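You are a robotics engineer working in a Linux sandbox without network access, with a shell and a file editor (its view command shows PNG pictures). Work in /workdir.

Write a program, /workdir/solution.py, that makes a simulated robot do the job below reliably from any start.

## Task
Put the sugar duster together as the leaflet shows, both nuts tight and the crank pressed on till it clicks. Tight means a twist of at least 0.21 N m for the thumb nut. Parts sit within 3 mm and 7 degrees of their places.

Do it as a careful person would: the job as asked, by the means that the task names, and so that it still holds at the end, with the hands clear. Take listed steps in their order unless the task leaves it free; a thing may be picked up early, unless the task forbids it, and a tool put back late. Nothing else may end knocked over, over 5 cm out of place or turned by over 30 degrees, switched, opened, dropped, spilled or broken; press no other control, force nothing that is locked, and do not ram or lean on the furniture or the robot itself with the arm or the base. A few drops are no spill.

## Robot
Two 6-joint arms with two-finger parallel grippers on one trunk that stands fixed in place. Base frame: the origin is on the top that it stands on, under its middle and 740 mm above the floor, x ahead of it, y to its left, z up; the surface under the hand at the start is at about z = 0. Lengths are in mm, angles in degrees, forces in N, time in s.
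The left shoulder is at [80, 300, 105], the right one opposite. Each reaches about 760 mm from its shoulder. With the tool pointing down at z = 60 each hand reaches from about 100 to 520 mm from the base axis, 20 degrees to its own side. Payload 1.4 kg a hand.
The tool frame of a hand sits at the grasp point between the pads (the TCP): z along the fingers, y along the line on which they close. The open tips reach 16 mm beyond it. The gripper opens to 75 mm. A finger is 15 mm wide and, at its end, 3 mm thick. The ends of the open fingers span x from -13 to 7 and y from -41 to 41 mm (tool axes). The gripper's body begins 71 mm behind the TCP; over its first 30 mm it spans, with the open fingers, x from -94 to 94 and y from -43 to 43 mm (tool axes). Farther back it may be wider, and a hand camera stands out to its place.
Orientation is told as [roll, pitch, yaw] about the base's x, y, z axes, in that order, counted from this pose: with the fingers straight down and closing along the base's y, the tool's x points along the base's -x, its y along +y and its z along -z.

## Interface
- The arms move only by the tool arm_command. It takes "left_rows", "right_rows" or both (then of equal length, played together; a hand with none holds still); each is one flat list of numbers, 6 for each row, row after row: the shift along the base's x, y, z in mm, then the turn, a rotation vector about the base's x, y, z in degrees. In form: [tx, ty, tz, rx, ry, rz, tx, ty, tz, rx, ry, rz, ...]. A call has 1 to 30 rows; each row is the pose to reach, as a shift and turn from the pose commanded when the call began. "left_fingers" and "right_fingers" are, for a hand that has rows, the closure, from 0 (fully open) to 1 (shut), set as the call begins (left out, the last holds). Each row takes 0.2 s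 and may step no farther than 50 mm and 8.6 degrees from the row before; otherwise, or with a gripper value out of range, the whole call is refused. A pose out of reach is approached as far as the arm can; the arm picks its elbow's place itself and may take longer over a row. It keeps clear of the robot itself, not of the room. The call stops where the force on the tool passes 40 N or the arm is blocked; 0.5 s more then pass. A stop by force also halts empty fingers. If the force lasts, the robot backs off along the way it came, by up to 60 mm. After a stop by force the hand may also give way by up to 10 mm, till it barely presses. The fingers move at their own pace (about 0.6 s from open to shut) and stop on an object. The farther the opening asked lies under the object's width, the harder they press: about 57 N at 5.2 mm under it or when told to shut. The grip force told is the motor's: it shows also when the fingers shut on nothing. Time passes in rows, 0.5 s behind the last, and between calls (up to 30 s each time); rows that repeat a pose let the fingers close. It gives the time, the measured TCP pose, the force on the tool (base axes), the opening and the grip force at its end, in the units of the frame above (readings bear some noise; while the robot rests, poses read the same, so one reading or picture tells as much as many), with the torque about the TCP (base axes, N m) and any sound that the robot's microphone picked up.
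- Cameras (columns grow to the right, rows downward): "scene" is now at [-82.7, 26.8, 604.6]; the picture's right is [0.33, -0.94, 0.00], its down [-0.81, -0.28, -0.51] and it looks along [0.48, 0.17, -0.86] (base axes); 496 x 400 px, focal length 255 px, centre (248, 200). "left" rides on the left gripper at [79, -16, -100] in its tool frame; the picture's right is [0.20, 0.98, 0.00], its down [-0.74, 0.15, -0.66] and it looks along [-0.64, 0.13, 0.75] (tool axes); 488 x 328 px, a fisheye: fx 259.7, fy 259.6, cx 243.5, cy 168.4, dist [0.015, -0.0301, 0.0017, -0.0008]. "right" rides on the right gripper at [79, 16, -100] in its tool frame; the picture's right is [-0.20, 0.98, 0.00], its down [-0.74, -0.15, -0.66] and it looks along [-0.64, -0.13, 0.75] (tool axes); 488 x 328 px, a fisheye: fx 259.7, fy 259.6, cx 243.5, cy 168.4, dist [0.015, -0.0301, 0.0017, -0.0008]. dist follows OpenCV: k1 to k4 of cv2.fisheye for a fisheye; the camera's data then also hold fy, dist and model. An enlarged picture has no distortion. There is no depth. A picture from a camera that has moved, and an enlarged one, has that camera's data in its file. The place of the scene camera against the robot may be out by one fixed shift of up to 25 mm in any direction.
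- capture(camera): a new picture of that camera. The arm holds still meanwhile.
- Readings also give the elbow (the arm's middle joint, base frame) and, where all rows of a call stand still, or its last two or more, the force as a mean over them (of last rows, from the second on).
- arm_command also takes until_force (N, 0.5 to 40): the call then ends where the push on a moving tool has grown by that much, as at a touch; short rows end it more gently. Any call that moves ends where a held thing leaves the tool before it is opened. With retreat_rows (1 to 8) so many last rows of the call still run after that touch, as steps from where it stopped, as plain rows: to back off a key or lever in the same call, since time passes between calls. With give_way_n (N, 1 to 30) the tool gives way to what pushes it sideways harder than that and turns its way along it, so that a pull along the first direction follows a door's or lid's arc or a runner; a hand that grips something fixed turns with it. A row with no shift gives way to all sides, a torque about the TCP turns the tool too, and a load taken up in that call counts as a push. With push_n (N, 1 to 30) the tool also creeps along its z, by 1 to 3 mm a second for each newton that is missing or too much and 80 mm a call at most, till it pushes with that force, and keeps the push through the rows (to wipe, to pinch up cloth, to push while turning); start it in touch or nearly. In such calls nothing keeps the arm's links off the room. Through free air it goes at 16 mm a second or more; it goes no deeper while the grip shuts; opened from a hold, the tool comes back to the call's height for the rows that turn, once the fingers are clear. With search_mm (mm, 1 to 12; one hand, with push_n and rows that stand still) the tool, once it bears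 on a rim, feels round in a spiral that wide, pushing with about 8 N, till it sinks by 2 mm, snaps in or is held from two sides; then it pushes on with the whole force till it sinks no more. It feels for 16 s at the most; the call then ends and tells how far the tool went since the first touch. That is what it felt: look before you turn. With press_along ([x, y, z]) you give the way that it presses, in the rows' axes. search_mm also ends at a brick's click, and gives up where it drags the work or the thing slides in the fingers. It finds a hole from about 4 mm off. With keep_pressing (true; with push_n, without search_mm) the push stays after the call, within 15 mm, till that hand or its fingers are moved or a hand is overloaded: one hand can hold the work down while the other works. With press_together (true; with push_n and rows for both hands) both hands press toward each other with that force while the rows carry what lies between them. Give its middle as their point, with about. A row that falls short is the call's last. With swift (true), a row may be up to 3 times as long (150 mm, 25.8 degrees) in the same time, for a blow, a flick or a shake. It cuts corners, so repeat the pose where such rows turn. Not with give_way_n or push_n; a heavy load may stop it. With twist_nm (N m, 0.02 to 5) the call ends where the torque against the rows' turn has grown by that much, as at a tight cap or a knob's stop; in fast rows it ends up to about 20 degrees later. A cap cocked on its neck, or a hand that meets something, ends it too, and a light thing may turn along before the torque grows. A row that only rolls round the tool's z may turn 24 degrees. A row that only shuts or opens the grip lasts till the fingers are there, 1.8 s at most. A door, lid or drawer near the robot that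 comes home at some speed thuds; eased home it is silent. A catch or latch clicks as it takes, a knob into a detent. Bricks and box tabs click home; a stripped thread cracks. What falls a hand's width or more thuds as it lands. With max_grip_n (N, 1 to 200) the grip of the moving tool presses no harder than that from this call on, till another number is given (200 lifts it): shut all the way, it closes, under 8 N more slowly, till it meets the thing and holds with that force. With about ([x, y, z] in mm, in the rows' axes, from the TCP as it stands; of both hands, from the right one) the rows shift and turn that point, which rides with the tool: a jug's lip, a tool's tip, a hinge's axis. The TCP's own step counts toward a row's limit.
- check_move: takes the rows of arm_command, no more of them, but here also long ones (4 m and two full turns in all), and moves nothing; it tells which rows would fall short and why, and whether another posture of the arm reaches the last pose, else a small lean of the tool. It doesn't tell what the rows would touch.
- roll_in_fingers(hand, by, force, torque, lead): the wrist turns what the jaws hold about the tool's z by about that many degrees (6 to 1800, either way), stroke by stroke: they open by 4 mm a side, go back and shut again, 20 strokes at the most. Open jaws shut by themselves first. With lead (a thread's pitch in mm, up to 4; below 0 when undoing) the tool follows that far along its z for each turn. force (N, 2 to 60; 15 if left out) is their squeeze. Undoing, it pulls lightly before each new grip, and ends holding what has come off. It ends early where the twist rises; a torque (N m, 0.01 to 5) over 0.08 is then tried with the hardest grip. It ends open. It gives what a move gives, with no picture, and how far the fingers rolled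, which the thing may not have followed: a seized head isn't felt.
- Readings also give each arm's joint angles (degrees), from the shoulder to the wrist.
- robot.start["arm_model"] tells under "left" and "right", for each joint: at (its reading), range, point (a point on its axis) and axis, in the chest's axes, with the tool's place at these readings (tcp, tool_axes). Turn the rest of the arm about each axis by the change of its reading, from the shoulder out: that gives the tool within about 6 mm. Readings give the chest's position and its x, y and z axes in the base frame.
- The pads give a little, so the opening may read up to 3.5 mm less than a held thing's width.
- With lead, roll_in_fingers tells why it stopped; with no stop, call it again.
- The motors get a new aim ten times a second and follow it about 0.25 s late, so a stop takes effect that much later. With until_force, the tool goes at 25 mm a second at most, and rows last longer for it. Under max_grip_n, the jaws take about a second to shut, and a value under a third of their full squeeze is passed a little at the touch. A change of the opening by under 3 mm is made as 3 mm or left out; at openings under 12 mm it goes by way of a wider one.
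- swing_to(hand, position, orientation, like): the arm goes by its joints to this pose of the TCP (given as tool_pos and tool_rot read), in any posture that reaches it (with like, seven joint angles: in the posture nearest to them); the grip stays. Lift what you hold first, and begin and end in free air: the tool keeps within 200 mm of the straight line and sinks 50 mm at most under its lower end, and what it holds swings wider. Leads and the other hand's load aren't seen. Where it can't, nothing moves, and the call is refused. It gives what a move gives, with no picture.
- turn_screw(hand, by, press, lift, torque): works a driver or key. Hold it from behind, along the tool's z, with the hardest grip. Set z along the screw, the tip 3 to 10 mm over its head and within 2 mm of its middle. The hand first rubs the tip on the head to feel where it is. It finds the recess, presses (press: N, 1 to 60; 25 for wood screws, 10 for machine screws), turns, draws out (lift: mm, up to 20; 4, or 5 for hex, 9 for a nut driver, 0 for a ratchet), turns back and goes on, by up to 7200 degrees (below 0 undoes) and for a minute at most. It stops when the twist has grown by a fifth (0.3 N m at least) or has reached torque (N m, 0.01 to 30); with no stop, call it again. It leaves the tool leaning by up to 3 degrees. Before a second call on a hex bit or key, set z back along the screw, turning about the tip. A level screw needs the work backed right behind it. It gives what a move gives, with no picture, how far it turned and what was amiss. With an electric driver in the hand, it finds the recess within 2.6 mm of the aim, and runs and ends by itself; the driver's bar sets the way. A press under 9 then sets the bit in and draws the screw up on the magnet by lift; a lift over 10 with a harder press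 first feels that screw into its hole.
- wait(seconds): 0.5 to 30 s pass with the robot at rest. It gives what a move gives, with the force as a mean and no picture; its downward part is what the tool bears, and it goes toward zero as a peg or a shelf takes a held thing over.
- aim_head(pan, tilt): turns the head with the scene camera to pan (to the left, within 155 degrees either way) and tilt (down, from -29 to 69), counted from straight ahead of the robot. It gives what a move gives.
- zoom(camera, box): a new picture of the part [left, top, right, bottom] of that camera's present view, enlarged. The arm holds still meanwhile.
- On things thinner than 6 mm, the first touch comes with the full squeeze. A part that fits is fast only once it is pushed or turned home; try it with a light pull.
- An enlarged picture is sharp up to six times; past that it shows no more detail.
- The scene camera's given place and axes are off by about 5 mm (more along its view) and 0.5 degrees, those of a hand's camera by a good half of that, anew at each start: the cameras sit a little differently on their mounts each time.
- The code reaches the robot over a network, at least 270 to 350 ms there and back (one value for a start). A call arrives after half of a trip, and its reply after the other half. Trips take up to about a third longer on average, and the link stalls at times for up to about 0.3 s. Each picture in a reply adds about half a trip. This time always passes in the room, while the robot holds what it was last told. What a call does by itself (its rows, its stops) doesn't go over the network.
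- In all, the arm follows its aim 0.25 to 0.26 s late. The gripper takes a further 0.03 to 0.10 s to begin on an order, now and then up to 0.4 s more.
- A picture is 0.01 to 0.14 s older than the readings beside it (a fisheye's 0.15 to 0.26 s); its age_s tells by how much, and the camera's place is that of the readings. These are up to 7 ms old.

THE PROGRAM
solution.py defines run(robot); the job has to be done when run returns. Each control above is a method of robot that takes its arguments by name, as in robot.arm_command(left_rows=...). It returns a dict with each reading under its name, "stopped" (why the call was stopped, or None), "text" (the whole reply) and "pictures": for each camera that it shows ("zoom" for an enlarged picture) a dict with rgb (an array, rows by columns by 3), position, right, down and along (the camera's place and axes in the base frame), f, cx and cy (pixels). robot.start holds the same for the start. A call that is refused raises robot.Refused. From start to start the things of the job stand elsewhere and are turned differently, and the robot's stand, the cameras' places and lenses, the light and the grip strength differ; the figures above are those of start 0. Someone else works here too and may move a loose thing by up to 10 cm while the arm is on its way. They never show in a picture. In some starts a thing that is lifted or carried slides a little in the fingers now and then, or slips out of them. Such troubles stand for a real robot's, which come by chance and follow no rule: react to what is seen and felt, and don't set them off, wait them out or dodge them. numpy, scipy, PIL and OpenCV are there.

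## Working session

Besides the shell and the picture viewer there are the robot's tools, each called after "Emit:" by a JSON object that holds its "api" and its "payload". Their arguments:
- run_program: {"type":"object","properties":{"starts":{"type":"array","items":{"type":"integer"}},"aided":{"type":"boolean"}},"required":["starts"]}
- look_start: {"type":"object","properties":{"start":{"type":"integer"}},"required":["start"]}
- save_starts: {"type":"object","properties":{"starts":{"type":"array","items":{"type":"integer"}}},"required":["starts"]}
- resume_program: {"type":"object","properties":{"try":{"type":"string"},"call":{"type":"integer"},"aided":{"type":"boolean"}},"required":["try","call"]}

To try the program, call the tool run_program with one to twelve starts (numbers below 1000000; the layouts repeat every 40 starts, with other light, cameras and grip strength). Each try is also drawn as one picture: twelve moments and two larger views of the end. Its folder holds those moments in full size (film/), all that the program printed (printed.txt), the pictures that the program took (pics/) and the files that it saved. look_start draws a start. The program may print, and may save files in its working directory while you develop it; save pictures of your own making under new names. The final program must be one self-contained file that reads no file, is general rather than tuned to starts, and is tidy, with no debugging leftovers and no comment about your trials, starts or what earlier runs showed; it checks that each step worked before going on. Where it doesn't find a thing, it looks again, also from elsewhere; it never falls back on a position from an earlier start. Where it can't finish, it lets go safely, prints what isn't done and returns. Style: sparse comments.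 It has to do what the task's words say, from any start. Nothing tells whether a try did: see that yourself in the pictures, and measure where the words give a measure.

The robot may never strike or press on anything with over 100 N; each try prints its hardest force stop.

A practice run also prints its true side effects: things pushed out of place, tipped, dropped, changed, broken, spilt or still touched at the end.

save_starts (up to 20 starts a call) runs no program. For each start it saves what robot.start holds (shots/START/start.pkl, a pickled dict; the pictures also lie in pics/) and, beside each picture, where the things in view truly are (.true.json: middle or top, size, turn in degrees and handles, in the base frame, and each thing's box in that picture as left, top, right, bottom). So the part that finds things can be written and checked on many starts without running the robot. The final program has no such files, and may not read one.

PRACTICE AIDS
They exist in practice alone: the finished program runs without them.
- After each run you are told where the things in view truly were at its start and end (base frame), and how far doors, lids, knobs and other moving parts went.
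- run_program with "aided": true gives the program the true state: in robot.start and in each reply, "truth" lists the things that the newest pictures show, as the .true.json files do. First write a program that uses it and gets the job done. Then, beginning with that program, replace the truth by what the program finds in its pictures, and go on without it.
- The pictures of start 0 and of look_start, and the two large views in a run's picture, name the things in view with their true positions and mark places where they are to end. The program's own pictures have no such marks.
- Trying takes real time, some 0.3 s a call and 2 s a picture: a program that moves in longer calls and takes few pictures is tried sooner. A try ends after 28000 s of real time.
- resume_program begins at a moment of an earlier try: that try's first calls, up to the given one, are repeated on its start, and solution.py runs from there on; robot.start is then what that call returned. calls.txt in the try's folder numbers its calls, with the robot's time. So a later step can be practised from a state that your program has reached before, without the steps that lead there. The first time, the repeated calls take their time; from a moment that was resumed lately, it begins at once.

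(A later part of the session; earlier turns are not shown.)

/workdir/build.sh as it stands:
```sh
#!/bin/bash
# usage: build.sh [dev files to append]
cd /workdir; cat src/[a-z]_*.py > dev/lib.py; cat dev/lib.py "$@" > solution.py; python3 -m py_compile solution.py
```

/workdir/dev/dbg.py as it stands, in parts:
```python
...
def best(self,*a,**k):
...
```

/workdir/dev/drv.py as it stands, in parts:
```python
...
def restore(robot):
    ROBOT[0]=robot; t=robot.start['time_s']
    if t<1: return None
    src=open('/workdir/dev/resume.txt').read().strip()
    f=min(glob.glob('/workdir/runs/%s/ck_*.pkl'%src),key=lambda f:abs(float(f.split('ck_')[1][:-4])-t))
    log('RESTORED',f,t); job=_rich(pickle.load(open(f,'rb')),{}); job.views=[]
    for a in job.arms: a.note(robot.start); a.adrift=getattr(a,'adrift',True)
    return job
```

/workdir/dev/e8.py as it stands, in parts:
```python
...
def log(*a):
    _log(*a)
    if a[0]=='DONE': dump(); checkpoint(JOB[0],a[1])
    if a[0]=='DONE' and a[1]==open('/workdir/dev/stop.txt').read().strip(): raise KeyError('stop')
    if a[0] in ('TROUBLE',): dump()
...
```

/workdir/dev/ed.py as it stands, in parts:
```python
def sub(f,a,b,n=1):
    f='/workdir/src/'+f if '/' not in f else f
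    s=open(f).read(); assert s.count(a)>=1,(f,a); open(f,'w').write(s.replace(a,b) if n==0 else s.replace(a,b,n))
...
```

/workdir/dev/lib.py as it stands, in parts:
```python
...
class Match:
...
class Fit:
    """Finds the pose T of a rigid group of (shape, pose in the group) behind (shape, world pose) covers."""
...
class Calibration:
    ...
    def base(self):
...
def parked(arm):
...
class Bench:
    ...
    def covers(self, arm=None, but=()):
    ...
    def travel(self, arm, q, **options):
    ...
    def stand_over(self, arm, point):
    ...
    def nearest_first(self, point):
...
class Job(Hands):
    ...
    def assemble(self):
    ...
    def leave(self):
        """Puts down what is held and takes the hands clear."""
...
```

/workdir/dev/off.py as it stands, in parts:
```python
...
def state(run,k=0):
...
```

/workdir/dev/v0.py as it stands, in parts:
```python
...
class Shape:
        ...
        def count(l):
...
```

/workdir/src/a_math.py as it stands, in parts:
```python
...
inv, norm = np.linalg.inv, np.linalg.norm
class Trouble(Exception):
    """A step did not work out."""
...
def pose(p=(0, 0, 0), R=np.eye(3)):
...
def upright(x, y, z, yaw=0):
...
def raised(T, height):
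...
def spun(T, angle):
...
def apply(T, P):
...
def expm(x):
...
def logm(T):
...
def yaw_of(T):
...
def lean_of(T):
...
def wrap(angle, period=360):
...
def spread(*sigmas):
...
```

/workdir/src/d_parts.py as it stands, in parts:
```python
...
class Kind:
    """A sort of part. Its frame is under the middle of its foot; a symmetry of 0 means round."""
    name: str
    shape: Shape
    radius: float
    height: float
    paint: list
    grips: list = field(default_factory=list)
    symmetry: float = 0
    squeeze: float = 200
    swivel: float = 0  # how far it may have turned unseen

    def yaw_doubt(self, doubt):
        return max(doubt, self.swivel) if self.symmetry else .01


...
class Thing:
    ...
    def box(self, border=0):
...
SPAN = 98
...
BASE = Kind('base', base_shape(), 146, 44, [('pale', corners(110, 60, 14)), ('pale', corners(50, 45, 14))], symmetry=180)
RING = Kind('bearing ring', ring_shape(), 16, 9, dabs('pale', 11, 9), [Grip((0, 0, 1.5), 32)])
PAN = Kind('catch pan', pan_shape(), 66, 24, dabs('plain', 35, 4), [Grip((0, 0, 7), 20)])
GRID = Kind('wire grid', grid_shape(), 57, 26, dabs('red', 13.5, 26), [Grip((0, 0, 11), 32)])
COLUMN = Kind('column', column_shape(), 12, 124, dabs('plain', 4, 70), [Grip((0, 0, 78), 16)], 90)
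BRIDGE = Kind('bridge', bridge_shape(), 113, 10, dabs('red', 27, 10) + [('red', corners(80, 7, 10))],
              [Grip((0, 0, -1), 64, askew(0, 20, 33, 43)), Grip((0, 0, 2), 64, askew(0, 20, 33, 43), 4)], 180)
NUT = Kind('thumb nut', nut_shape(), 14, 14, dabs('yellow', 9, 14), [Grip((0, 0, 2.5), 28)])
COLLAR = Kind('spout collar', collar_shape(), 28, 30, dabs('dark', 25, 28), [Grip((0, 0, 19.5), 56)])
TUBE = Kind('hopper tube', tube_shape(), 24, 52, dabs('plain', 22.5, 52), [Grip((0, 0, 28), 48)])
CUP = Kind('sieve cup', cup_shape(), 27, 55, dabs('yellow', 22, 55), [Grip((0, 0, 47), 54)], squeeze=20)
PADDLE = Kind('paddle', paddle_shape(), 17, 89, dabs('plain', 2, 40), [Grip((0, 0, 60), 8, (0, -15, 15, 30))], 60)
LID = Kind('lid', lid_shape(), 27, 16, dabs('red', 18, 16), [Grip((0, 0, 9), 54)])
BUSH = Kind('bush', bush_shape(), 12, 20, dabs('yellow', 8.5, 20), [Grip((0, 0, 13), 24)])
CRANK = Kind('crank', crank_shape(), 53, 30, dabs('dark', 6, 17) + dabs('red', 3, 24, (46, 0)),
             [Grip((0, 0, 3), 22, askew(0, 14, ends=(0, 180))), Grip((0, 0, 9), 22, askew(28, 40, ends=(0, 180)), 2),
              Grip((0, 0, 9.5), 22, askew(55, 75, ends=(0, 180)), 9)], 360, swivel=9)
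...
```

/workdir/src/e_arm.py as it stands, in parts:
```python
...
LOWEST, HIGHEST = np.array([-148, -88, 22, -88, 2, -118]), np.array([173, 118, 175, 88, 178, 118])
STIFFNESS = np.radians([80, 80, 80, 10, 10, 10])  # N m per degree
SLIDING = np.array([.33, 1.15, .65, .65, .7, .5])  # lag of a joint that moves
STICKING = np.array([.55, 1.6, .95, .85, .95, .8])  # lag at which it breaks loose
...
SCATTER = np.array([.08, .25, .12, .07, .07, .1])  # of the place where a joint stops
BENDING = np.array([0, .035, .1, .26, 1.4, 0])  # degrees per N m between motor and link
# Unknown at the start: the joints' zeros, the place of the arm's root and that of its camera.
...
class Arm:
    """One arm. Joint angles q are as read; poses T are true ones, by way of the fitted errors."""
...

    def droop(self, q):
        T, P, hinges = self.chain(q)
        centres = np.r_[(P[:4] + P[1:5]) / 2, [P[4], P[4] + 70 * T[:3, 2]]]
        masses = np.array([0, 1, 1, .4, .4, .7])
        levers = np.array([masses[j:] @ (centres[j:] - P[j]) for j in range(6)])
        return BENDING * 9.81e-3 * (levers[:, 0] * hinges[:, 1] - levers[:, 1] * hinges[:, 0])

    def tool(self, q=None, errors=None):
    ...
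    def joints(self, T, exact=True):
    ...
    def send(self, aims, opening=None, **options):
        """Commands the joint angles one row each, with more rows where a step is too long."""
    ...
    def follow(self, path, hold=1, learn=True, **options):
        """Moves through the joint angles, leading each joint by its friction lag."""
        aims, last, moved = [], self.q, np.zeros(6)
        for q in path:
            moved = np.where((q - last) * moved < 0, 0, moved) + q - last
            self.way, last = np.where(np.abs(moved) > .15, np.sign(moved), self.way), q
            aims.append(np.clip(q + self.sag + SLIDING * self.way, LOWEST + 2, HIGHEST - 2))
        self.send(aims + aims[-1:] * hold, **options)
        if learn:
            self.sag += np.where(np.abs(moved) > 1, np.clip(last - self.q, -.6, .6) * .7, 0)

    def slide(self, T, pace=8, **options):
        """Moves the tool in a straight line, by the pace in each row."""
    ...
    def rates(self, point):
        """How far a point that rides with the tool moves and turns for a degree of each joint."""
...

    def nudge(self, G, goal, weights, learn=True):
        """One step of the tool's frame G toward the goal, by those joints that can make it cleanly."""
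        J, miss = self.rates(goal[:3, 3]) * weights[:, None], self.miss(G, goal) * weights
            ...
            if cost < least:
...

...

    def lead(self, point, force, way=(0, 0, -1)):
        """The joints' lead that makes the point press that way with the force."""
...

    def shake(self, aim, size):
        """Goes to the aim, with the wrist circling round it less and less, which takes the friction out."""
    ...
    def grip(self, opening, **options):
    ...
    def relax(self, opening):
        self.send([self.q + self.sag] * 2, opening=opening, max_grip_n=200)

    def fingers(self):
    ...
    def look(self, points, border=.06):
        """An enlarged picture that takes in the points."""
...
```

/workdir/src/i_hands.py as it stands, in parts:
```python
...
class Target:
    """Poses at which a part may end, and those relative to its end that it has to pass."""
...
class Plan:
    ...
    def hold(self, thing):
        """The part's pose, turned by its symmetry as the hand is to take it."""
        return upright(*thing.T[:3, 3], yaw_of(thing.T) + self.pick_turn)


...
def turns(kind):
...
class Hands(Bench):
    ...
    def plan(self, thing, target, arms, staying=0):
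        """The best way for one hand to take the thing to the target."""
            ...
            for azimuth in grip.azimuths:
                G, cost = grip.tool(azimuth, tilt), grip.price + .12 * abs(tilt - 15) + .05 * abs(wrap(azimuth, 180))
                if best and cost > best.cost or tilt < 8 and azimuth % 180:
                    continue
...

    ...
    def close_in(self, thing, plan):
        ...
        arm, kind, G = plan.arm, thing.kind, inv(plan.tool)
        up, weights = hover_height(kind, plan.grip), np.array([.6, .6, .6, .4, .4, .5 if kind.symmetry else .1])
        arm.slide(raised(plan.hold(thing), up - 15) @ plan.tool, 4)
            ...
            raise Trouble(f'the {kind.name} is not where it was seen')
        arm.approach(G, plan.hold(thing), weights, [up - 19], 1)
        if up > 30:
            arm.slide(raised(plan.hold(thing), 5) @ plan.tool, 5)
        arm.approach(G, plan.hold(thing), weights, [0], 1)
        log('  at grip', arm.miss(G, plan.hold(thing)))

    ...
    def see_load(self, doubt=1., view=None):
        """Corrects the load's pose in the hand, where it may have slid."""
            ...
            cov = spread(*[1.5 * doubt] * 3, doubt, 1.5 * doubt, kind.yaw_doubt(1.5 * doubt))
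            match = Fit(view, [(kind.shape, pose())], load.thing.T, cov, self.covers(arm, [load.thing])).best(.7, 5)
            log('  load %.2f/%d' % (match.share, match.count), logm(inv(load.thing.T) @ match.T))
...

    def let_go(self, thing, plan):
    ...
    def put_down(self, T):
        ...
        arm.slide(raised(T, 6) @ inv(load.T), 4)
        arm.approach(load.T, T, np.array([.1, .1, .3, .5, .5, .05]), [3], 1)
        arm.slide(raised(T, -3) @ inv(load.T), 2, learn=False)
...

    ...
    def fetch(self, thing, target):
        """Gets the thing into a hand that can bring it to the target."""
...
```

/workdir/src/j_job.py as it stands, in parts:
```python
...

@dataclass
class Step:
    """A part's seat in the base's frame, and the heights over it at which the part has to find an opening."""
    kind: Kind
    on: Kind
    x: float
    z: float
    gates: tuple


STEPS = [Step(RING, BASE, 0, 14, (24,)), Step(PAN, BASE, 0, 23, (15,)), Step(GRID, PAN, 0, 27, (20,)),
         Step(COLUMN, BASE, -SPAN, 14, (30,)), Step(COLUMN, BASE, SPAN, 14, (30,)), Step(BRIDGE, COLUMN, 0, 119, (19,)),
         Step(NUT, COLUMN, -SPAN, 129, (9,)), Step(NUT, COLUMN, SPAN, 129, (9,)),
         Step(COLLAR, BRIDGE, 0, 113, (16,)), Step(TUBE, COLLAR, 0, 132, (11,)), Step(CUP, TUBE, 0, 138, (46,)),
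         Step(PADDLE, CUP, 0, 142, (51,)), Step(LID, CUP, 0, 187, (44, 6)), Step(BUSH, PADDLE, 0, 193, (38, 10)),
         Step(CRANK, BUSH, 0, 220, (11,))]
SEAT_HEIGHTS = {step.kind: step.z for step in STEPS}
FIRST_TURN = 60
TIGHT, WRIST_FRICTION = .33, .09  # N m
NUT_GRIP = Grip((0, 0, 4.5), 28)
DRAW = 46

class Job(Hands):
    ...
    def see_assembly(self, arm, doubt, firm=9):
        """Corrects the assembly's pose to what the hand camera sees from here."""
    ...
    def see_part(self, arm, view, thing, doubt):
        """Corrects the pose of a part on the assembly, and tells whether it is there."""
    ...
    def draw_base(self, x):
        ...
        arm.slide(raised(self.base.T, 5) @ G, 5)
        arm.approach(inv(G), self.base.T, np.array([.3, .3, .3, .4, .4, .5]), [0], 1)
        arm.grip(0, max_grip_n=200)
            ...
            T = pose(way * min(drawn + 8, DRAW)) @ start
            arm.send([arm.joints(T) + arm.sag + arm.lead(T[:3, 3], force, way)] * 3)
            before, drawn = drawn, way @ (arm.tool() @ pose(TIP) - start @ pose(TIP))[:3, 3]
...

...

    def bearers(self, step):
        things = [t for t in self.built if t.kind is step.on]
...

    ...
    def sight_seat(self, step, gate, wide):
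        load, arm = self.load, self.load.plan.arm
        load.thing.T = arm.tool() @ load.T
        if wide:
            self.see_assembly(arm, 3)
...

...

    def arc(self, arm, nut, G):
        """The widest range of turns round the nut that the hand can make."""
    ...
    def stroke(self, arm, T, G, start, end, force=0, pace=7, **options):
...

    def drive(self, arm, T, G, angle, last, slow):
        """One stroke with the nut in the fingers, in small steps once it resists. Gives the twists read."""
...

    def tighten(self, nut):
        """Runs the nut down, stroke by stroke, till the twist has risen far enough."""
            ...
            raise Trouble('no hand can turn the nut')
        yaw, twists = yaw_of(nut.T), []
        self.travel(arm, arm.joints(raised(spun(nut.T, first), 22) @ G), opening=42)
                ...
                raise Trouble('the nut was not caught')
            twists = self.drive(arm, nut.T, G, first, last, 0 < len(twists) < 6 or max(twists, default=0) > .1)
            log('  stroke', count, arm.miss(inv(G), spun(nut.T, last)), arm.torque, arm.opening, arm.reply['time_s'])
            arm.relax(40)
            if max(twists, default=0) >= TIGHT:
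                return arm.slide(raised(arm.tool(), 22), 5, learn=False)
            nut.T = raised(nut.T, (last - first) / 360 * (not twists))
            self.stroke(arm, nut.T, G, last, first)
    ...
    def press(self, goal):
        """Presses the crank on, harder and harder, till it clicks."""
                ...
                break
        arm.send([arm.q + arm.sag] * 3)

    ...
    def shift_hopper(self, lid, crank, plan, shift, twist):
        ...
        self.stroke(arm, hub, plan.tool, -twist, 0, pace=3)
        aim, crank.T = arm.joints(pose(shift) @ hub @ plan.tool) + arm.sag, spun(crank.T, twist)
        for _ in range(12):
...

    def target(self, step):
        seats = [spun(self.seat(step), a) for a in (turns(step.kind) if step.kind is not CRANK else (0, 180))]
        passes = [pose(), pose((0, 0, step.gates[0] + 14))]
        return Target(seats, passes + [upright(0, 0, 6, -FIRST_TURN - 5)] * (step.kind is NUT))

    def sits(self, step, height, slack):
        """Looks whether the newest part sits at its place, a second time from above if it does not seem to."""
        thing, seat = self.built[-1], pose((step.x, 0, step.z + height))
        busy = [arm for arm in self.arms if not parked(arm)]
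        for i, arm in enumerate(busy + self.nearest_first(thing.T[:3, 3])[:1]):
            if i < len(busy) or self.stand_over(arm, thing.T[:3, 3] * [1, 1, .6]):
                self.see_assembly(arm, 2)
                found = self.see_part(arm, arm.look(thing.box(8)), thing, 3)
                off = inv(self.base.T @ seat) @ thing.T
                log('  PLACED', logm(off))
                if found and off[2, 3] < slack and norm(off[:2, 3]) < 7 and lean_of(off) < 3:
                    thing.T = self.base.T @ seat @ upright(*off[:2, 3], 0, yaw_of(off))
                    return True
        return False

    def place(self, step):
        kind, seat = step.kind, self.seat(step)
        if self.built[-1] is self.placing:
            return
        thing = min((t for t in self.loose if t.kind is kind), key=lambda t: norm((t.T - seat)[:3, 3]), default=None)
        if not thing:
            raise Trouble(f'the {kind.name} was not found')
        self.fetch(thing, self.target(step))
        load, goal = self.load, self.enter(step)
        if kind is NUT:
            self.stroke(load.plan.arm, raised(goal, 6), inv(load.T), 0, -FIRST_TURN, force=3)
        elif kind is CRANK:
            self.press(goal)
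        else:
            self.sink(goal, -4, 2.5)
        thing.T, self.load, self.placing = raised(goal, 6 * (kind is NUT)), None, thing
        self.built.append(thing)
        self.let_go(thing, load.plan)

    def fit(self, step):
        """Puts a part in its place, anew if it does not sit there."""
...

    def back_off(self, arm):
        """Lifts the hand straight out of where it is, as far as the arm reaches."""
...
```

```bash
cd /workdir; cp -r src /tmp/src_040; cat dev/ed.py; python3 - <<'E'
import sys; sys.path.insert(0,'/workdir/dev')
def sub(f,a,b,n=1):
    p='/workdir/src/'+f; s=open(p).read(); assert s.count(a)==n,(f,a,s.count(a)); open(p,'w').write(s.replace(a,b))
def between(f,a,b,new):
    p='/workdir/src/'+f; s=open(p).read(); i=s.index(a); j=s.index(b,i); open(p,'w').write(s[:i]+new+s[j:])
f='e_arm.py'
between(f,'SLIDING =','BENDING =','''# A joint trails its aim by a lag, give or take its friction: in degrees, and in degrees per N m of its load.
LAG, LAG_RATE = np.array([0, 0, .5, 0, 0, 0]), np.array([0, -.03, -.125, -.12, -.65, 0])
FRICTION, FRICTION_RATE = np.array([.36, .3, .3, .5, .58, .6]), np.array([0, .12, .11, .42, .85, 0])
LEAST_STEP = np.array([.18, .45, .35, .25, .2, .22])
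SCATTER = np.array([.06, .1, .12, .1, .07, .07])  # of the place where a joint stops
''')
sub(f,'''    def droop(self, q):
        T, P''','''    def torques(self, q):
        T, P''')
sub(f,'''        return BENDING * 9.81e-3 * (levers[:, 0] * hinges[:, 1] - levers[:, 1] * hinges[:, 0])
''','''        return 9.81e-3 * (levers[:, 0] * hinges[:, 1] - levers[:, 1] * hinges[:, 0])

    def droop(self, q):
        return BENDING * self.torques(q)

    def aim_for(self, q, way=0):
        """What to command for the joints to come to rest at q, each coming that way."""
        torques = self.torques(q)
        return q + self.sag + LAG + LAG_RATE * torques + way * (FRICTION + FRICTION_RATE * np.abs(torques))
''')
sub(f,'np.clip(q + self.sag + SLIDING * self.way, LOWEST','np.clip(self.aim_for(q, self.way), LOWEST')
sub(f,'''            self.sag += np.where(np.abs(moved) > 1, np.clip(last - self.q, -.6, .6) * .7, 0)''',
'''            self.sag += np.where(np.abs(moved) > 1, .3 * np.clip(last - self.q, -.5, .5) - .2 * self.sag, 0)''')
between(f,'    def nudge(','    def lead(','''    def jog(self, step):
        way = np.sign(step)
        self.send([self.aim_for(self.q + share * step, way) for share in (.5, 1, 1)])
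        self.way = np.where(way, way, self.way)

    def nudge(self, G, goal, weights):
        """One step of the tool's frame G toward the goal, by those joints that can make it cleanly."""
        J, miss = weights @ self.rates(goal[:3, 3]), weights @ self.miss(G, goal)
        least, step, q = miss @ miss, np.zeros(6), self.q
        for used in itertools.product((0, 1), repeat=6):
            trial = np.linalg.lstsq(J * used, miss, rcond=None)[0] * used
            trial = np.sign(trial) * np.maximum(np.abs(trial), LEAST_STEP)
            scatter = SCATTER * used * np.where(trial * self.way < 0, 1.2, 1) * norm(J, axis=0)
            cost = np.sum((miss - J @ trial) ** 2) + scatter @ scatter + .03 * sum(used)
            if cost < least:
                least, step = cost, trial
        if step.any():
            self.jog(step)
            log('     nudge', step, 'got', self.q - q, 'miss', self.miss(G, goal))
            self.sag += (step != 0) * .35 * np.clip(q + step - self.q, -.4, .4)
        return step.any()

    def approach(self, G, goal, weights, tries=3):
        for _ in range(tries):
            if not self.nudge(G, goal, np.diag(weights)):
                break

    def line_up(self, G, goal, weights, height=5):
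        """Hovers at about that height, just where the shoulder alone would lower the frame G to the goal."""
        arc = self.rates(goal[:3, 3])[:, 1]
        arc /= arc[2]
        over = pose(goal[:3, 3] + height * arc[:3], expm(height * arc)[:3, :3] @ goal[:3, :3])
        off_arc = np.eye(6) - np.outer(arc * [1, 1, 0, 1, 1, 1], np.eye(6)[2])
        for _ in range(14):
            if not self.nudge(G, over, np.diag(weights) @ off_arc):
                break
        log('  over gate', off_arc @ self.miss(G, over), _)

    def dip(self, G, goal):
        """Goes down to the goal's height by the shoulder alone, so that only the depth is in doubt."""
        self.jog(np.eye(6)[1] * self.miss(G, goal)[2] / self.rates(goal[:3, 3])[2, 1])

''')
sub(f,'self.send([self.q + self.sag] * 2, opening','self.send([self.aim_for(self.q)] * 2, opening')

f='d_parts.py'
sub(f,'''    swivel: float = 0  # how far it may have turned unseen
''','''    squash: float = 0  # the share of its width that it gives in the grip
    swivel: float = 0  # how far it may have turned unseen
''')
sub(f,'squeeze=20)','squeeze=20, squash=.02)')

f='i_hands.py'
sub(f,'''        return upright(*thing.T[:3, 3], yaw_of(thing.T) + self.pick_turn)''',
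'''        return upright(*(apply(thing.T, self.grip.at) - self.grip.at), yaw_of(thing.T) + self.pick_turn)''')
sub(f,'''                G, cost = grip.tool(azimuth, tilt), grip.price + .12 * abs(tilt - 15) + .05 * abs(wrap(azimuth, 180))
''','''                G = grip.tool(azimuth, tilt)
                cost = grip.price + .12 * abs(tilt - 15) + 1.2 * max(tilt - 39, 0) + .05 * abs(wrap(azimuth, 180))
''')
sub(f,'arm.approach(G, plan.hold(thing), weights, [up - 19], 1)','arm.approach(G, raised(plan.hold(thing), up - 19), weights, 2)')
sub(f,'arm.approach(G, plan.hold(thing), weights, [0], 1)','arm.approach(G, plan.hold(thing), weights)')
sub(f,'arm.approach(load.T, T, np.array([.1, .1, .3, .5, .5, .05]), [3], 1)','arm.approach(load.T, raised(T, 3), [.1, .1, .3, .5, .5, .05], 2)')
sub(f,'np.array([.6, .6, .6, .4, .4, .5 if kind.symmetry else .1])','[.6, .6, .6, .4, .4, .5 if kind.symmetry else .1]')
sub(f,'''        load.thing.T = arm.tool() @ load.T
        for doubt''','''        load.thing.T, squashed = arm.tool() @ load.T, np.diag([1 + kind.squash / 2, 1 - kind.squash, 1, 1])
        for doubt''')
sub(f,'[(kind.shape, pose())], load.thing.T, cov','[(kind.shape, squashed)], load.thing.T, cov')

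f='j_job.py'
between(f,'@dataclass\nclass Step','SEAT_HEIGHTS','''@dataclass
class Step:
    """A part's seat in the base's frame, and its gates: heights over the seat at which it has to meet another part."""
    kind: Kind
    x: float
    z: float
    gates: dict

    def clear(self):
        return max(self.gates) + 14


STEPS = [Step(RING, 0, 14, {24: BASE}), Step(PAN, 0, 23, {15: BASE}), Step(GRID, 0, 27, {20: PAN}),
         Step(COLUMN, -SPAN, 14, {30: BASE}), Step(COLUMN, SPAN, 14, {30: BASE}), Step(BRIDGE, 0, 119, {19: COLUMN}),
         Step(NUT, -SPAN, 129, {9: COLUMN}), Step(NUT, SPAN, 129, {9: COLUMN}),
         Step(COLLAR, 0, 113, {16: BRIDGE}), Step(TUBE, 0, 132, {11: COLLAR}), Step(CUP, 0, 138, {46: TUBE}),
         Step(PADDLE, 0, 142, {51: CUP}), Step(LID, 0, 187, {44: CUP, 6: CUP}),
         Step(BUSH, 0, 193, {38: PADDLE, 10: LID}), Step(CRANK, 0, 220, {11: BUSH})]
''')
sub(f,'FIRST_TURN = 60\n','''SHAKES = (1.3, 1.9, 2.6)
FEELERS = [(0, 0, 0)] * 2 + [(1.3, 0, .5), (-1.1, .8, -.5), (.4, -1.2, -.5), (.4, 1.2, .5), (-1.1, -.8, .5), (0, 0, -.8)]
FIRST_TURN, CATCH = 60, 6  # a nut is started with this turn, this high over its seat
''')
sub(f,'arm.approach(inv(G), self.base.T, np.array([.3, .3, .3, .4, .4, .5]), [0], 1)','arm.approach(inv(G), self.base.T, [.3, .3, .3, .4, .4, .5], 2)')
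sub(f,'arm.send([arm.joints(T) + arm.sag + arm.lead(','arm.send([arm.aim_for(arm.joints(T)) + arm.lead(')
between(f,'    def bearers(','    def arc(','''    def bearers(self, step, gate):
        things = [t for t in self.built if t.kind is step.gates[gate]]
        if step.kind is NUT:
            return [min(things, key=lambda t: norm(t.T[:3, 3] - apply(self.base.T, [step.x, 0, 0])))]
        return [t for t in things if t is not self.base]

    def seat(self, step, gate=None):
        """Where the part is to end, going by the parts that it meets at the gate."""
        seat, bearers = self.base.T @ pose((step.x, 0, step.z)), self.bearers(step, gate or min(step.gates))
        if bearers:
            tops = np.array([apply(inv(seat) @ t.T, [0, 0, t.kind.height]) for t in bearers])
            yaw = wrap(np.degrees(np.arctan2(*(tops[1] - tops[0])[1::-1])), 180) if len(tops) == 2 else 0
            seat = seat @ upright(*tops.mean(0)[:2], 0, yaw)
        return seat

    def sight_seat(self, step, gate, wide):
        load, arm = self.load, self.load.plan.arm
        load.thing.T = arm.tool() @ load.T
        if wide:
            self.see_assembly(arm, 3)
        mouth = Thing(step.kind, raised(self.seat(step, gate), gate - 15))
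        view = arm.look(np.r_[load.thing.box(3), mouth.box(3)], .03)
        self.see_load(1, view)
        for thing in self.bearers(step, gate):
            if not self.see_part(arm, view, thing, 1):
                self.see_part(arm, view, thing, 2.5)

    def height(self, goal):
        return -self.load.plan.arm.miss(self.load.T, goal)[2]

    def push(self, goal, force, shake=0):
        """Bears down on the load where it is."""
        arm = self.load.plan.arm
        way = np.sign(arm.rates(goal[:3, 3])[2]) * [0, -1, -1, 0, 0, 0]
        aim = arm.aim_for(arm.joints(raised(goal, self.height(goal)) @ inv(self.load.T)), way)
        arm.shake(aim + arm.lead(goal[:3, 3], force), shake)

    def sink(self, goal, aim, enough):
        """Lowers the load along the goal's axis toward the aim, shaking it where it sticks. Tells if it gets low enough."""
        arm, lowest, stalls = self.load.plan.arm, self.height(goal), 0
        while True:
            start = self.height(goal)
            stage = aim if start - aim < 11 else start - 8
            arm.slide(raised(goal, stage) @ inv(self.load.T), 3, learn=False)
            reached = self.height(goal)
            log('  sink to', enough, 'at %.2f' % reached, arm.miss(self.load.T, goal), arm.force)
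            if stage == aim and reached < enough:
                return True
            if reached < lowest - 3:
                lowest, stalls = reached, 0
            if stage == aim or reached > start - 3:
                if stalls == len(SHAKES):
                    return False
                self.push(goal, 1.5, SHAKES[stalls])
                log('  pushed', SHAKES[stalls], arm.miss(self.load.T, goal), arm.force)
                stalls += 1

    def bed(self, goal):
        """Sinks the load onto its seat, and looks whether it has got there and not just slid in the fingers."""
        for _ in range(2):
            if not self.sink(goal, -4, 2.5):
                break
            with suppress(Trouble):
                self.see_load()
            if self.height(goal) < 3.5:
                return True
        return False

    def cross(self, goal, gate, next_gate):
        """One try at the gate, and on down to just over the next one or to the seat."""
        load, arm, kind = self.load, self.load.plan.arm, self.load.thing.kind
        inside, yaw = gate - (1.8 if kind is NUT else 3.5), 1.7 if kind is BRIDGE else .5 if kind.symmetry else .1
        arm.line_up(load.T, raised(goal, gate - .7), [1, 1, .25, .4, .4, yaw])
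        for _ in range(2):
            if self.height(goal) > inside:
                arm.dip(load.T, raised(goal, gate - 5))
                log('  dip', arm.miss(load.T, raised(goal, gate)), arm.force)
        if self.height(goal) > inside and not self.sink(goal, gate - 6, inside):
            return False
        if next_gate:
            return self.sink(goal, next_gate + 9, next_gate + 14)
        return kind in (NUT, CRANK) or self.bed(goal)

    def enter(self, step):
        """Brings the load over its seat and through the gates, feeling a little to the sides where it fails."""
        load, arm, gates = self.load, self.load.plan.arm, list(step.gates)
        yaw = yaw_of(inv(self.seat(step)) @ load.plan.seat)
        self.travel(arm, arm.joints(raised(load.plan.seat, step.clear() + 2) @ inv(load.T)))
        self.sight_seat(step, gates[0], True)
        for gate, next_gate in itertools.zip_longest(gates, gates[1:]):
            for attempt, (x, y, twist) in enumerate(FEELERS):
                arm.slide(raised(spun(self.seat(step, gate), yaw), gate + 11) @ inv(load.T), 4)
                self.sight_seat(step, gate, attempt > 0 and step.gates[gate] is BASE)
                goal = self.seat(step, gate) @ upright(x, y, 0, yaw + twist)
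                if self.cross(goal, gate, next_gate):
                    break
                arm.slide(raised(goal, max(self.height(goal), gate - 4) + 10) @ inv(load.T), 3, learn=False)
            else:
                raise Trouble(f'the {step.kind.name} does not go in')
        return goal

''')
between(f,'    def drive(','    def tighten(','''    def drive(self, arm, T, G, angle, last, wary):
        """One stroke with the nut in the fingers, in small steps while wary. Gives the last twist and wariness."""
        twist = 0
        while angle > last and twist < TIGHT:
            if wary:
                self.stroke(arm, T, G, angle, angle - 3, hold=2)
                angle, twist = angle - 3, arm.torque[2] - WRIST_FRICTION
                wary = WARY if twist > .1 else wary - 1
                log('  a %.0f' % angle, arm.miss(inv(G), spun(T, angle)), arm.torque, arm.opening, arm.reply['time_s'])
                continue
            try:
                self.stroke(arm, T, G, angle, last, twist_nm=.12)
                angle = last
            except Trouble:
                if 'torque' not in arm.stop:
                    raise
                reached = last + (yaw_of(inv(spun(T, last - 20)) @ arm.tool() @ inv(G)) % 360 - 20)
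                angle, wary = min(angle, reached), WARY
        return twist, wary

''')
sub(f,'TIGHT, WRIST_FRICTION = .33, .09  # N m\n','TIGHT, WRIST_FRICTION = .33, .09  # N m\nWARY = 6  # small steps without resistance before a nut is run on freely\n')
sub(f,'yaw, twists = yaw_of(nut.T), []','yaw, wary = yaw_of(nut.T), 0')
sub(f,'twists = self.drive(arm, nut.T, G, first, last, 0 < len(twists) < 6 or max(twists, default=0) > .1)','twist, wary = self.drive(arm, nut.T, G, first, last, wary)')
sub(f,'if max(twists, default=0) >= TIGHT:','if twist >= TIGHT:')
sub(f,'(last - first) / 360 * (not twists))','(last - first) / 360 * (not wary))')
sub(f,'arm.send([arm.q + arm.sag] * 3)','arm.send([arm.aim_for(arm.q)] * 3)')
sub(f,'arm.joints(pose(shift) @ hub @ plan.tool) + arm.sag, spun','arm.aim_for(arm.joints(pose(shift) @ hub @ plan.tool)), spun')
between(f,'    def target(','    def back_off(','''    def target(self, step):
        seats = [spun(self.seat(step), a) for a in (turns(step.kind) if step.kind is not CRANK else (0, 180))]
        passes = [pose(), pose((0, 0, step.clear()))]
        return Target(seats, passes + [upright(0, 0, CATCH, -FIRST_TURN - 5)] * (step.kind is NUT))

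    def see_stuck(self, arm, thing, step):
        """Looks for a part that may stand askew somewhere on its way into the seat."""
        top = max(step.gates)
        halfway = Thing(thing.kind, raised(thing.T, top / 2))
        view = arm.look(np.r_[thing.box(12), raised_box(thing, top)])
        cov = spread(5, 5, top / 2.5, 7, 7, thing.kind.yaw_doubt(3))
        match = Fit(view, [(thing.kind.shape, pose())], halfway.T, cov, self.covers(arm, [thing])).best(.7, 8)
        log('  stuck %.2f/%d' % (match.share, match.count), logm(inv(thing.T) @ match.T))
        if match.share > .6 and match.count > 30:
            thing.T = match.T
            return True
        return False

    def sits(self, thing, step, height, slack):
        """Looks whether the part sits at its place, a second time from above if it does not seem to."""
        seat, busy = pose((step.x, 0, step.z + height)), [arm for arm in self.arms if not parked(arm)]
        for i, arm in enumerate(busy + self.nearest_first(thing.T[:3, 3])[:1]):
            if i < len(busy) or self.stand_over(arm, thing.T[:3, 3] * [1, 1, .6]):
                self.see_assembly(arm, 2)
                found = self.see_part(arm, arm.look(thing.box(8)), thing, 3) or self.see_stuck(arm, thing, step)
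                off = inv(self.base.T @ seat) @ thing.T
                log('  PLACED', logm(off))
                if found and off[2, 3] < slack and norm(off[:2, 3]) < 7 and lean_of(off) < 3:
                    thing.T = self.base.T @ seat @ upright(*off[:2, 3], 0, yaw_of(off))
                    return True
        return False

    def place(self, step):
        kind, seat, rest = step.kind, self.seat(step), CATCH * (step.kind is NUT)
        if self.built[-1] is self.placing:
            return
        thing = min((t for t in self.loose if t.kind is kind), key=lambda t: norm((t.T - seat)[:3, 3]), default=None)
        if not thing:
            self.placing = Thing(kind, raised(seat, rest))
            if not self.sits(self.placing, step, rest, 2):
                raise Trouble(f'the {kind.name} was not found')
            return self.built.append(self.placing)
        self.fetch(thing, self.target(step))
        load, goal = self.load, self.enter(step)
        if kind is NUT:
            self.stroke(load.plan.arm, raised(goal, rest), inv(load.T), 0, -FIRST_TURN, force=3)
        if kind is CRANK:
            self.press(goal)
        thing.T, self.load, self.placing = raised(goal, rest), None, thing
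        self.built.append(thing)
        self.let_go(thing, load.plan)

    def fit(self, step):
        """Puts a part in its place, anew if it does not sit there."""
        nut = step.kind is NUT
        for _ in range(3):
            self.placing = None
            self.attempt(self.place, step)
            if self.attempt(self.sits, self.placing, step, CATCH * nut, 4 if nut else 2) or self.clicked:
                break
            log('TROUBLE', 'does not sit', step.kind.name)
            self.loose.append(self.built.pop())
        else:
            raise Trouble(f'the {step.kind.name} does not sit in its place')
        if nut:
            self.attempt(self.tighten, self.placing)
            if not self.attempt(self.sits, self.placing, step, 0, 2.5):
                raise Trouble('the thumb nut is tight before it is down')

''')
sub(f,'''        halfway = Thing(thing.kind, raised(thing.T, top / 2))
        view = arm.look(np.r_[thing.box(12), raised_box(thing, top)])
''','''        view = arm.look(np.r_[thing.box(12), thing.box(12) + [0, 0, top]])
''')
sub(f,'[(thing.kind.shape, pose())], halfway.T, cov, self.covers(arm, [thing])).best(.7, 8)','[(thing.kind.shape, pose())], raised(thing.T, top / 2), cov, self.covers(arm, [thing])).best(.7, 8)')
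E
grep -n "sag\|SLIDING\|STICKING\|step\.on\|gates\[0\]" src/*.py; ./build.sh dev/drv.py dev/e8.py; sed -n 1,60p dev/dbg.py
```

```text
def sub(f,a,b,n=1):
    f='/workdir/src/'+f if '/' not in f else f
    s=open(f).read(); assert s.count(a)>=1,(f,a); open(f,'w').write(s.replace(a,b) if n==0 else s.replace(a,b,n))
def between(f,a,b,new):
    f='/workdir/src/'+f if '/' not in f else f
    s=open(f).read(); i=s.index(a); j=s.index(b,i+1) if b else len(s); open(f,'w').write(s[:i]+new+s[j:])
src/e_arm.py:40:        self.errors, self.sag, self.way = np.zeros(len(ARM_ERRORS)), np.zeros(6), np.zeros(6)
src/e_arm.py:81:        return q + self.sag + LAG + LAG_RATE * torques + way * (FRICTION + FRICTION_RATE * np.abs(torques))
src/e_arm.py:117:            self.sag, self.adrift = np.zeros(6), False
src/e_arm.py:153:            self.sag += np.where(np.abs(moved) > 1, .3 * np.clip(last - self.q, -.5, .5) - .2 * self.sag, 0)
src/e_arm.py:190:            self.sag += (step != 0) * .35 * np.clip(q + step - self.q, -.4, .4)
src/j_job.py:197:        self.sight_seat(step, gates[0], True)
import numpy as np, cv2
from PIL import Image
import lib
from lib import *
LAST=[]
_best=lib.Fit.best
def best(self,*a,**k):
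    m=_best(self,*a,**k); LAST.append((self,m)); return m
lib.Fit.best=best
def picture(view,fits,scale=2,prior=False):
    im=cv2.resize((255*(view.rgb/255.)**.7).astype(np.uint8),None,fx=scale,fy=scale,interpolation=cv2.INTER_CUBIC)
    for f,m in fits:
        P,D=f.visible(m.T,5)
        if len(P)==0: continue
        u,n=view.across(apply(m.T,P),D@m.T[:3,:3].T); off,_=view.edges_near(u,n,2)
        for p,e in zip(u,np.abs(off).min(1)):
            cv2.circle(im,tuple(np.round(((p+.5)*scale-.5)*16).astype(int)),12,(0,255,0) if e<1 else (255,0,255),-1,cv2.LINE_AA,4)
    return im
def sheet(ims,cols,out='/workdir/m1.png'):
    h=max(i.shape[0] for i in ims); w=max(i.shape[1] for i in ims); W=np.zeros((h*((len(ims)+cols-1)//cols),w*cols,3),np.uint8)
    for k,i in enumerate(ims): W[k//cols*h:k//cols*h+i.shape[0],k%cols*w:k%cols*w+i.shape[1]]=i
    Image.fromarray(W).save(out)
import pickle
np.set_printoptions(precision=2,suppress=True,linewidth=170)
def shape_of(n): return FINGERS[int(n[1:])] if n[0]=='F' and n[1] in '-1' else getattr(lib,n).shape
def load(run):
    f=open('/workdir/runs/%s/fits.pk'%run,'rb'); L=[]
    while True:
        try: l=pickle.load(f)
        except Exception: break
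        l['run']=run; l['i']=len(L); l['png']=l['pic']['rgb'] if l['pic']['rgb'] is not None else L[-1]['png']; L.append(l)
    return L
def rebuild(l):
    v=View(dict(l['pic'],rgb=cv2.imdecode(l['png'],1)),l['cam']); return Fit(v,[(shape_of(n),S) for n,S in l['group'] if n],l['prior'],l['cov'],[(shape_of(n),S) for n,S in l['covers'] if n])
def show(L,cols=4,scale=1,refit=False):
    ims=[];last=None
    for l in L:
        f=rebuild(l); m=f.best() if refit else Match(l['T'],l['share'],l['count']); txt='%s %.2f/%d'%(l['group'][0][0],m.share,m.count)
        if last is not None and last is l['png']: fits.append((f,m)); ims.pop(); label+=' '+txt
        else: fits=[(f,m)]; label='%d %.0fs '%(l['i'],l['t'])+txt
        im=picture(f.view,fits,scale); cv2.putText(im,label,(3,14),0,.45,(0,0,0),3); cv2.putText(im,label,(3,14),0,.45,(255,255,0),1); ims.append(im); last=l['png']
    sheet(ims,cols)
```

```bash
cd /workdir; sed -i "s/for a in job.arms: a.note(robot.start); a.adrift=getattr(a,'adrift',True)/for a in job.arms: a.note(robot.start); a.adrift=getattr(a,'adrift',True); a.sag=np.zeros(6)/" dev/drv.py; ./build.sh dev/drv.py dev/e8.py
cat > dev/mock.py <<'E'
# dry run of the job on a friction-only mock: catches crashes
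exec(open('/workdir/dev/off.py').read())
job=state(sys.argv[1],1); rng=np.random.default_rng(0); VERB=len(sys.argv)>2
def log(*a):
    if VERB or a[0] in('DONE','TROUBLE') or 'cost' in str(a): print(*a)
class Rb:
    class Refused(Exception): pass
    def __getattr__(s,n): return lambda **k: None
job.robot=Rb(); N=[0]
def send(self,aims,opening=None,**o):
    N[0]+=1
    for a in aims:
        mid=self.aim_for(self.q)-self.sag-self.q; band=self.aim_for(self.q,1)-self.aim_for(self.q); d=a-mid-self.q
        self.q=self.q+np.where(np.abs(d)>band*1.1,d-np.sign(d)*band+rng.normal(0,[.1,.18,.27,.25,.15,.14]),0)
    self.aim=aims[-1]; self.reply=dict(self.reply,text='snap',time_s=self.reply['time_s']+.2*len(aims)+.9); self.torque=np.array([0,0,rng.uniform(0,.45)])
    if 'twist_nm' in o and rng.random()<.3: self.stop='torque'; raise Trouble('torque')
    if opening is not None: self.opening=opening or WIDTH[0]-1.5
Arm.send=send; WIDTH=[28]; Arm.look=lambda *a,**k: 1; Arm.anchor=lambda s: None
_ci=Job.close_in
def ci(s,t,p): WIDTH[0]=p.grip.width; _ci(s,t,p)
Job.close_in=ci
class Fit:
    def __init__(s,v,g,T,cov,covers=()): s.T=T
    def best(s,*a): return Match(s.T,.9,100)
Job.follow_base=lambda s: False; Job.uncover=lambda s: None
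job.clicked=False; job.done=0
for a in job.arms: a.sag=np.zeros(6); a.robot=job.robot
job.assemble(); job.see_stuck(job.arms[0],job.built[-1],STEPS[-1]); job.leave(); print('sends',N[0])
E
time python3 dev/mock.py 040_start11 2>&1 | tail -40; python3 dev/mock.py 040_start11 v | grep "over gate\|dip" | head -20; grep CHECK runs/040_start12/log.txt; grep -n wait runs/040_start12/calls.txt
```

```text
DONE uncover
bearing ring left cost 19.6 tilt 15 50 193.0
DONE bearing ring
catch pan left cost 1.4 tilt 15 38 235.1000000000001
DONE catch pan
wire grid left cost 1.1 tilt 15 50 274.1
DONE wire grid
column left cost 2.0 tilt 22 34 313.99999999999983
DONE column
column left cost 1.8 tilt 22 34 356.8999999999996
DONE column
bridge right cost 8.0 tilt 39 75 191.8
DONE bridge
thumb nut left cost 8.6 tilt 15 46 406.6999999999993
Traceback (most recent call last):
  File "/workdir/dev/mock.py", line 28, in <module>
    job.assemble(); job.see_stuck(job.arms[0],job.built[-1],STEPS[-1]); job.leave(); print('sends',N[0])
    ~~~~~~~~~~~~^^
  File "lib", line 1976, in assemble
  File "lib", line 1929, in fit
Trouble: the thumb nut is tight before it is down
  over gate [ 0.38 -0.09  0.35 -0.41 -0.43  0.88] 3
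  dip [ 1.04 -0.48  4.26 -0.72 -1.13  0.87] [-0.1  0.  -0.3]
  over gate [ 0.12 -0.13  0.94 -0.1  -0.11 -0.  ] 2
  dip [ 1.08 -0.67  5.45 -0.53 -1.04 -0.02] [-0.1  0.  -0.3]
  over gate [ 0.03 -0.14  0.55  0.16  0.02 -0.51] 2
  dip [ 1.01 -0.69  6.34 -0.37 -1.09 -0.54] [-0.1  0.  -0.3]
  over gate [-0.09  0.26 -0.89 -0.06 -0.22 -0.7 ] 3
  dip [ 0.35 -0.22  4.92 -0.49 -0.79 -0.73] [-0.1  0.  -0.3]
  over gate [ 0.02  0.    0.68 -0.4   0.17 -0.72] 4
  dip [ 1.11 -0.19  5.02 -0.62 -0.96 -0.7 ] [-0.1  0.  -0.3]
  over gate [ 0.24  0.33  1.99 -0.12  0.13 -0.12] 3
  dip [ 0.05  0.23  3.39  0.14  0.   -0.11] [1.1 0.8 2.6]
  dip [ 0.05  0.23  3.39  0.14  0.   -0.11] [1.1 0.8 2.6]
  over gate [ 0.07 -0.26 -1.23  0.09  0.07 -4.24] 3
  dip [-0.59  0.03  6.58 -0.61 -0.66 -4.27] [-0.1  0.  -0.3]
CHECKPOINT survey 178.5
CHECKPOINT uncover 286.8
CHECKPOINT bearing ring 332.0
CHECKPOINT catch pan 383.4
CHECKPOINT wire grid 444.3
CHECKPOINT column 561.4
CHECKPOINT column 641.6
57:57 178.5 s wait
113:113 286.8 s wait
141:141 332.0 s wait
172:172 383.4 s wait
201:201 444.3 s wait
266:266 561.4 s wait
306:306 641.6 s wait
real	0m11.140s
user	0m14.288s
sys	0m0.096s
Traceback (most recent call last):
  File "/workdir/dev/mock.py", line 28, in <module>
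    job.assemble(); job.see_stuck(job.arms[0],job.built[-1],STEPS[-1]); job.leave(); print('sends',N[0])
    ~~~~~~~~~~~~^^
  File "lib", line 1976, in assemble
  File "lib", line 1929, in fit
Trouble: the thumb nut is tight before it is down
```

```bash
cd /workdir; python3 - <<'E'
exec(open('dev/ed.py').read())
sub('e_arm.py',"self.jog(np.eye(6)[1] * self.miss(G, goal)[2] / self.rates(goal[:3, 3])[2, 1])","self.jog(np.eye(6)[1] * max(self.miss(G, goal)[2] / self.rates(goal[:3, 3])[2, 1], LEAST_STEP[1]))")
sub('/workdir/dev/mock.py',"job.clicked=False;","_t=Job.tighten\ndef tg(s,n): z=n.T[2,3]; _t(s,n); n.T[2,3]=z-6\nJob.tighten=tg\njob.clicked=False;")
E
./build.sh dev/drv.py dev/e8.py; python3 dev/mock.py 040_start11 2>&1 | tail -22; echo 040_start12 > dev/resume.txt; echo bridge > dev/stop.txt
```

```text
DONE column
bridge right cost 8.0 tilt 39 75 191.8
DONE bridge
thumb nut left cost 8.5 tilt 15 46 406.6999999999993
DONE thumb nut
thumb nut left cost 8.4 tilt 15 46 521.4999999999982
DONE thumb nut
spout collar left cost 5.3 tilt 15 74 646.0999999999972
DONE spout collar
hopper tube left cost 3.7 tilt 31 66 684.7999999999968
DONE hopper tube
sieve cup left cost 14.3 tilt 43 72 724.4999999999965
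DONE sieve cup
paddle left cost 3.6 tilt 35 26 767.2999999999957
DONE paddle
lid left cost 8.6 tilt 31 72 809.7999999999952
DONE lid
bush left cost 9.0 tilt 35 42 863.6999999999948
DONE bush
crank left cost 5.9 tilt 39 40 914.9999999999944
DONE crank
sends 384
```

Emit:
{"api": "resume_program", "payload": {"try": "040_start12", "call": 201, "aided": true}}

```text
start 12: the program ran to its end; ended at 757 s after 162 calls; force stops 0; side effects: none; picture: runs/041_start12/film.png
truly, at the start (base frame, mm): duster base middle [395.0, -209.0, 22.0], turned 156.0 degrees; bearing ring middle [263.0, 39.0, 9.0], turned -16.0 degrees; catch pan middle [267.0, 173.0, 16.0], turned 156.0 degrees; wire grid middle [423.0, 155.0, 17.0], turned -91.0 degrees; hopper bridge middle [488.0, -510.0, 17.0], turned -90.0 degrees; square column middle [468.0, 49.0, 66.0], turned -91.0 degrees; square column middle [467.0, -6.0, 66.0], turned -91.0 degrees; spout collar middle [150.0, -429.0, 15.0], turned 152.0 degrees; hopper tube middle [76.0, -552.0, 26.0], turned -20.0 degrees; sieve cup middle [257.0, -547.0, 32.0], turned 4.0 degrees; stirring paddle middle [367.0, -398.0, 49.0], turned 73.0 degrees; hopper lid middle [335.0, -510.0, 12.0], turned -90.0 degrees; shaft bush middle [430.0, -614.0, 14.0], turned -82.0 degrees; thumb nut middle [349.0, -15.0, 11.0], turned -57.0 degrees; thumb nut middle [344.0, 53.0, 11.0], turned 99.0 degrees; crank handle middle [410.0, -509.0, 19.0], turned -90.0 degrees
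truly, at the end (base frame, mm): duster base middle [319.0, -185.0, 22.0], turned 157.0 degrees; catch pan middle [319.0, -185.0, 35.0], turned 117.0 degrees; wire grid middle [320.0, -184.0, 40.0], turned -129.0 degrees; hopper bridge middle [319.0, -184.0, 124.0], turned -23.0 degrees; square column middle [229.0, -146.0, 76.0], turned -113.0 degrees; square column middle [409.0, -224.0, 76.0], turned -113.0 degrees; spout collar middle [150.0, -429.0, 15.0], turned 152.0 degrees; sieve cup middle [257.0, -547.0, 32.0], turned 4.0 degrees; stirring paddle middle [367.0, -398.0, 49.0], turned 73.0 degrees; hopper lid middle [335.0, -510.0, 12.0], turned -90.0 degrees; thumb nut middle [349.0, -15.0, 11.0], turned -57.0 degrees; thumb nut middle [344.0, 53.0, 11.0], turned 99.0 degrees; crank handle middle [410.0, -509.0, 19.0], turned -90.0 degrees; napkin middle [595.0, -179.0, 20.0], its own corners [[713.0, -209.0, 13.0], [666.0, -113.0, 1.0], [650.0, -107.0, 5.0], [417.0, -226.0, 35.0]], 32% lying open; pan tray middle [344.0, 97.0, 12.0], turned -91.0 degrees; hopper tray middle [370.0, -510.0, 7.0], turned -90.0 degrees
bridge KeyError('stop')
cpu 13 mem 144
```

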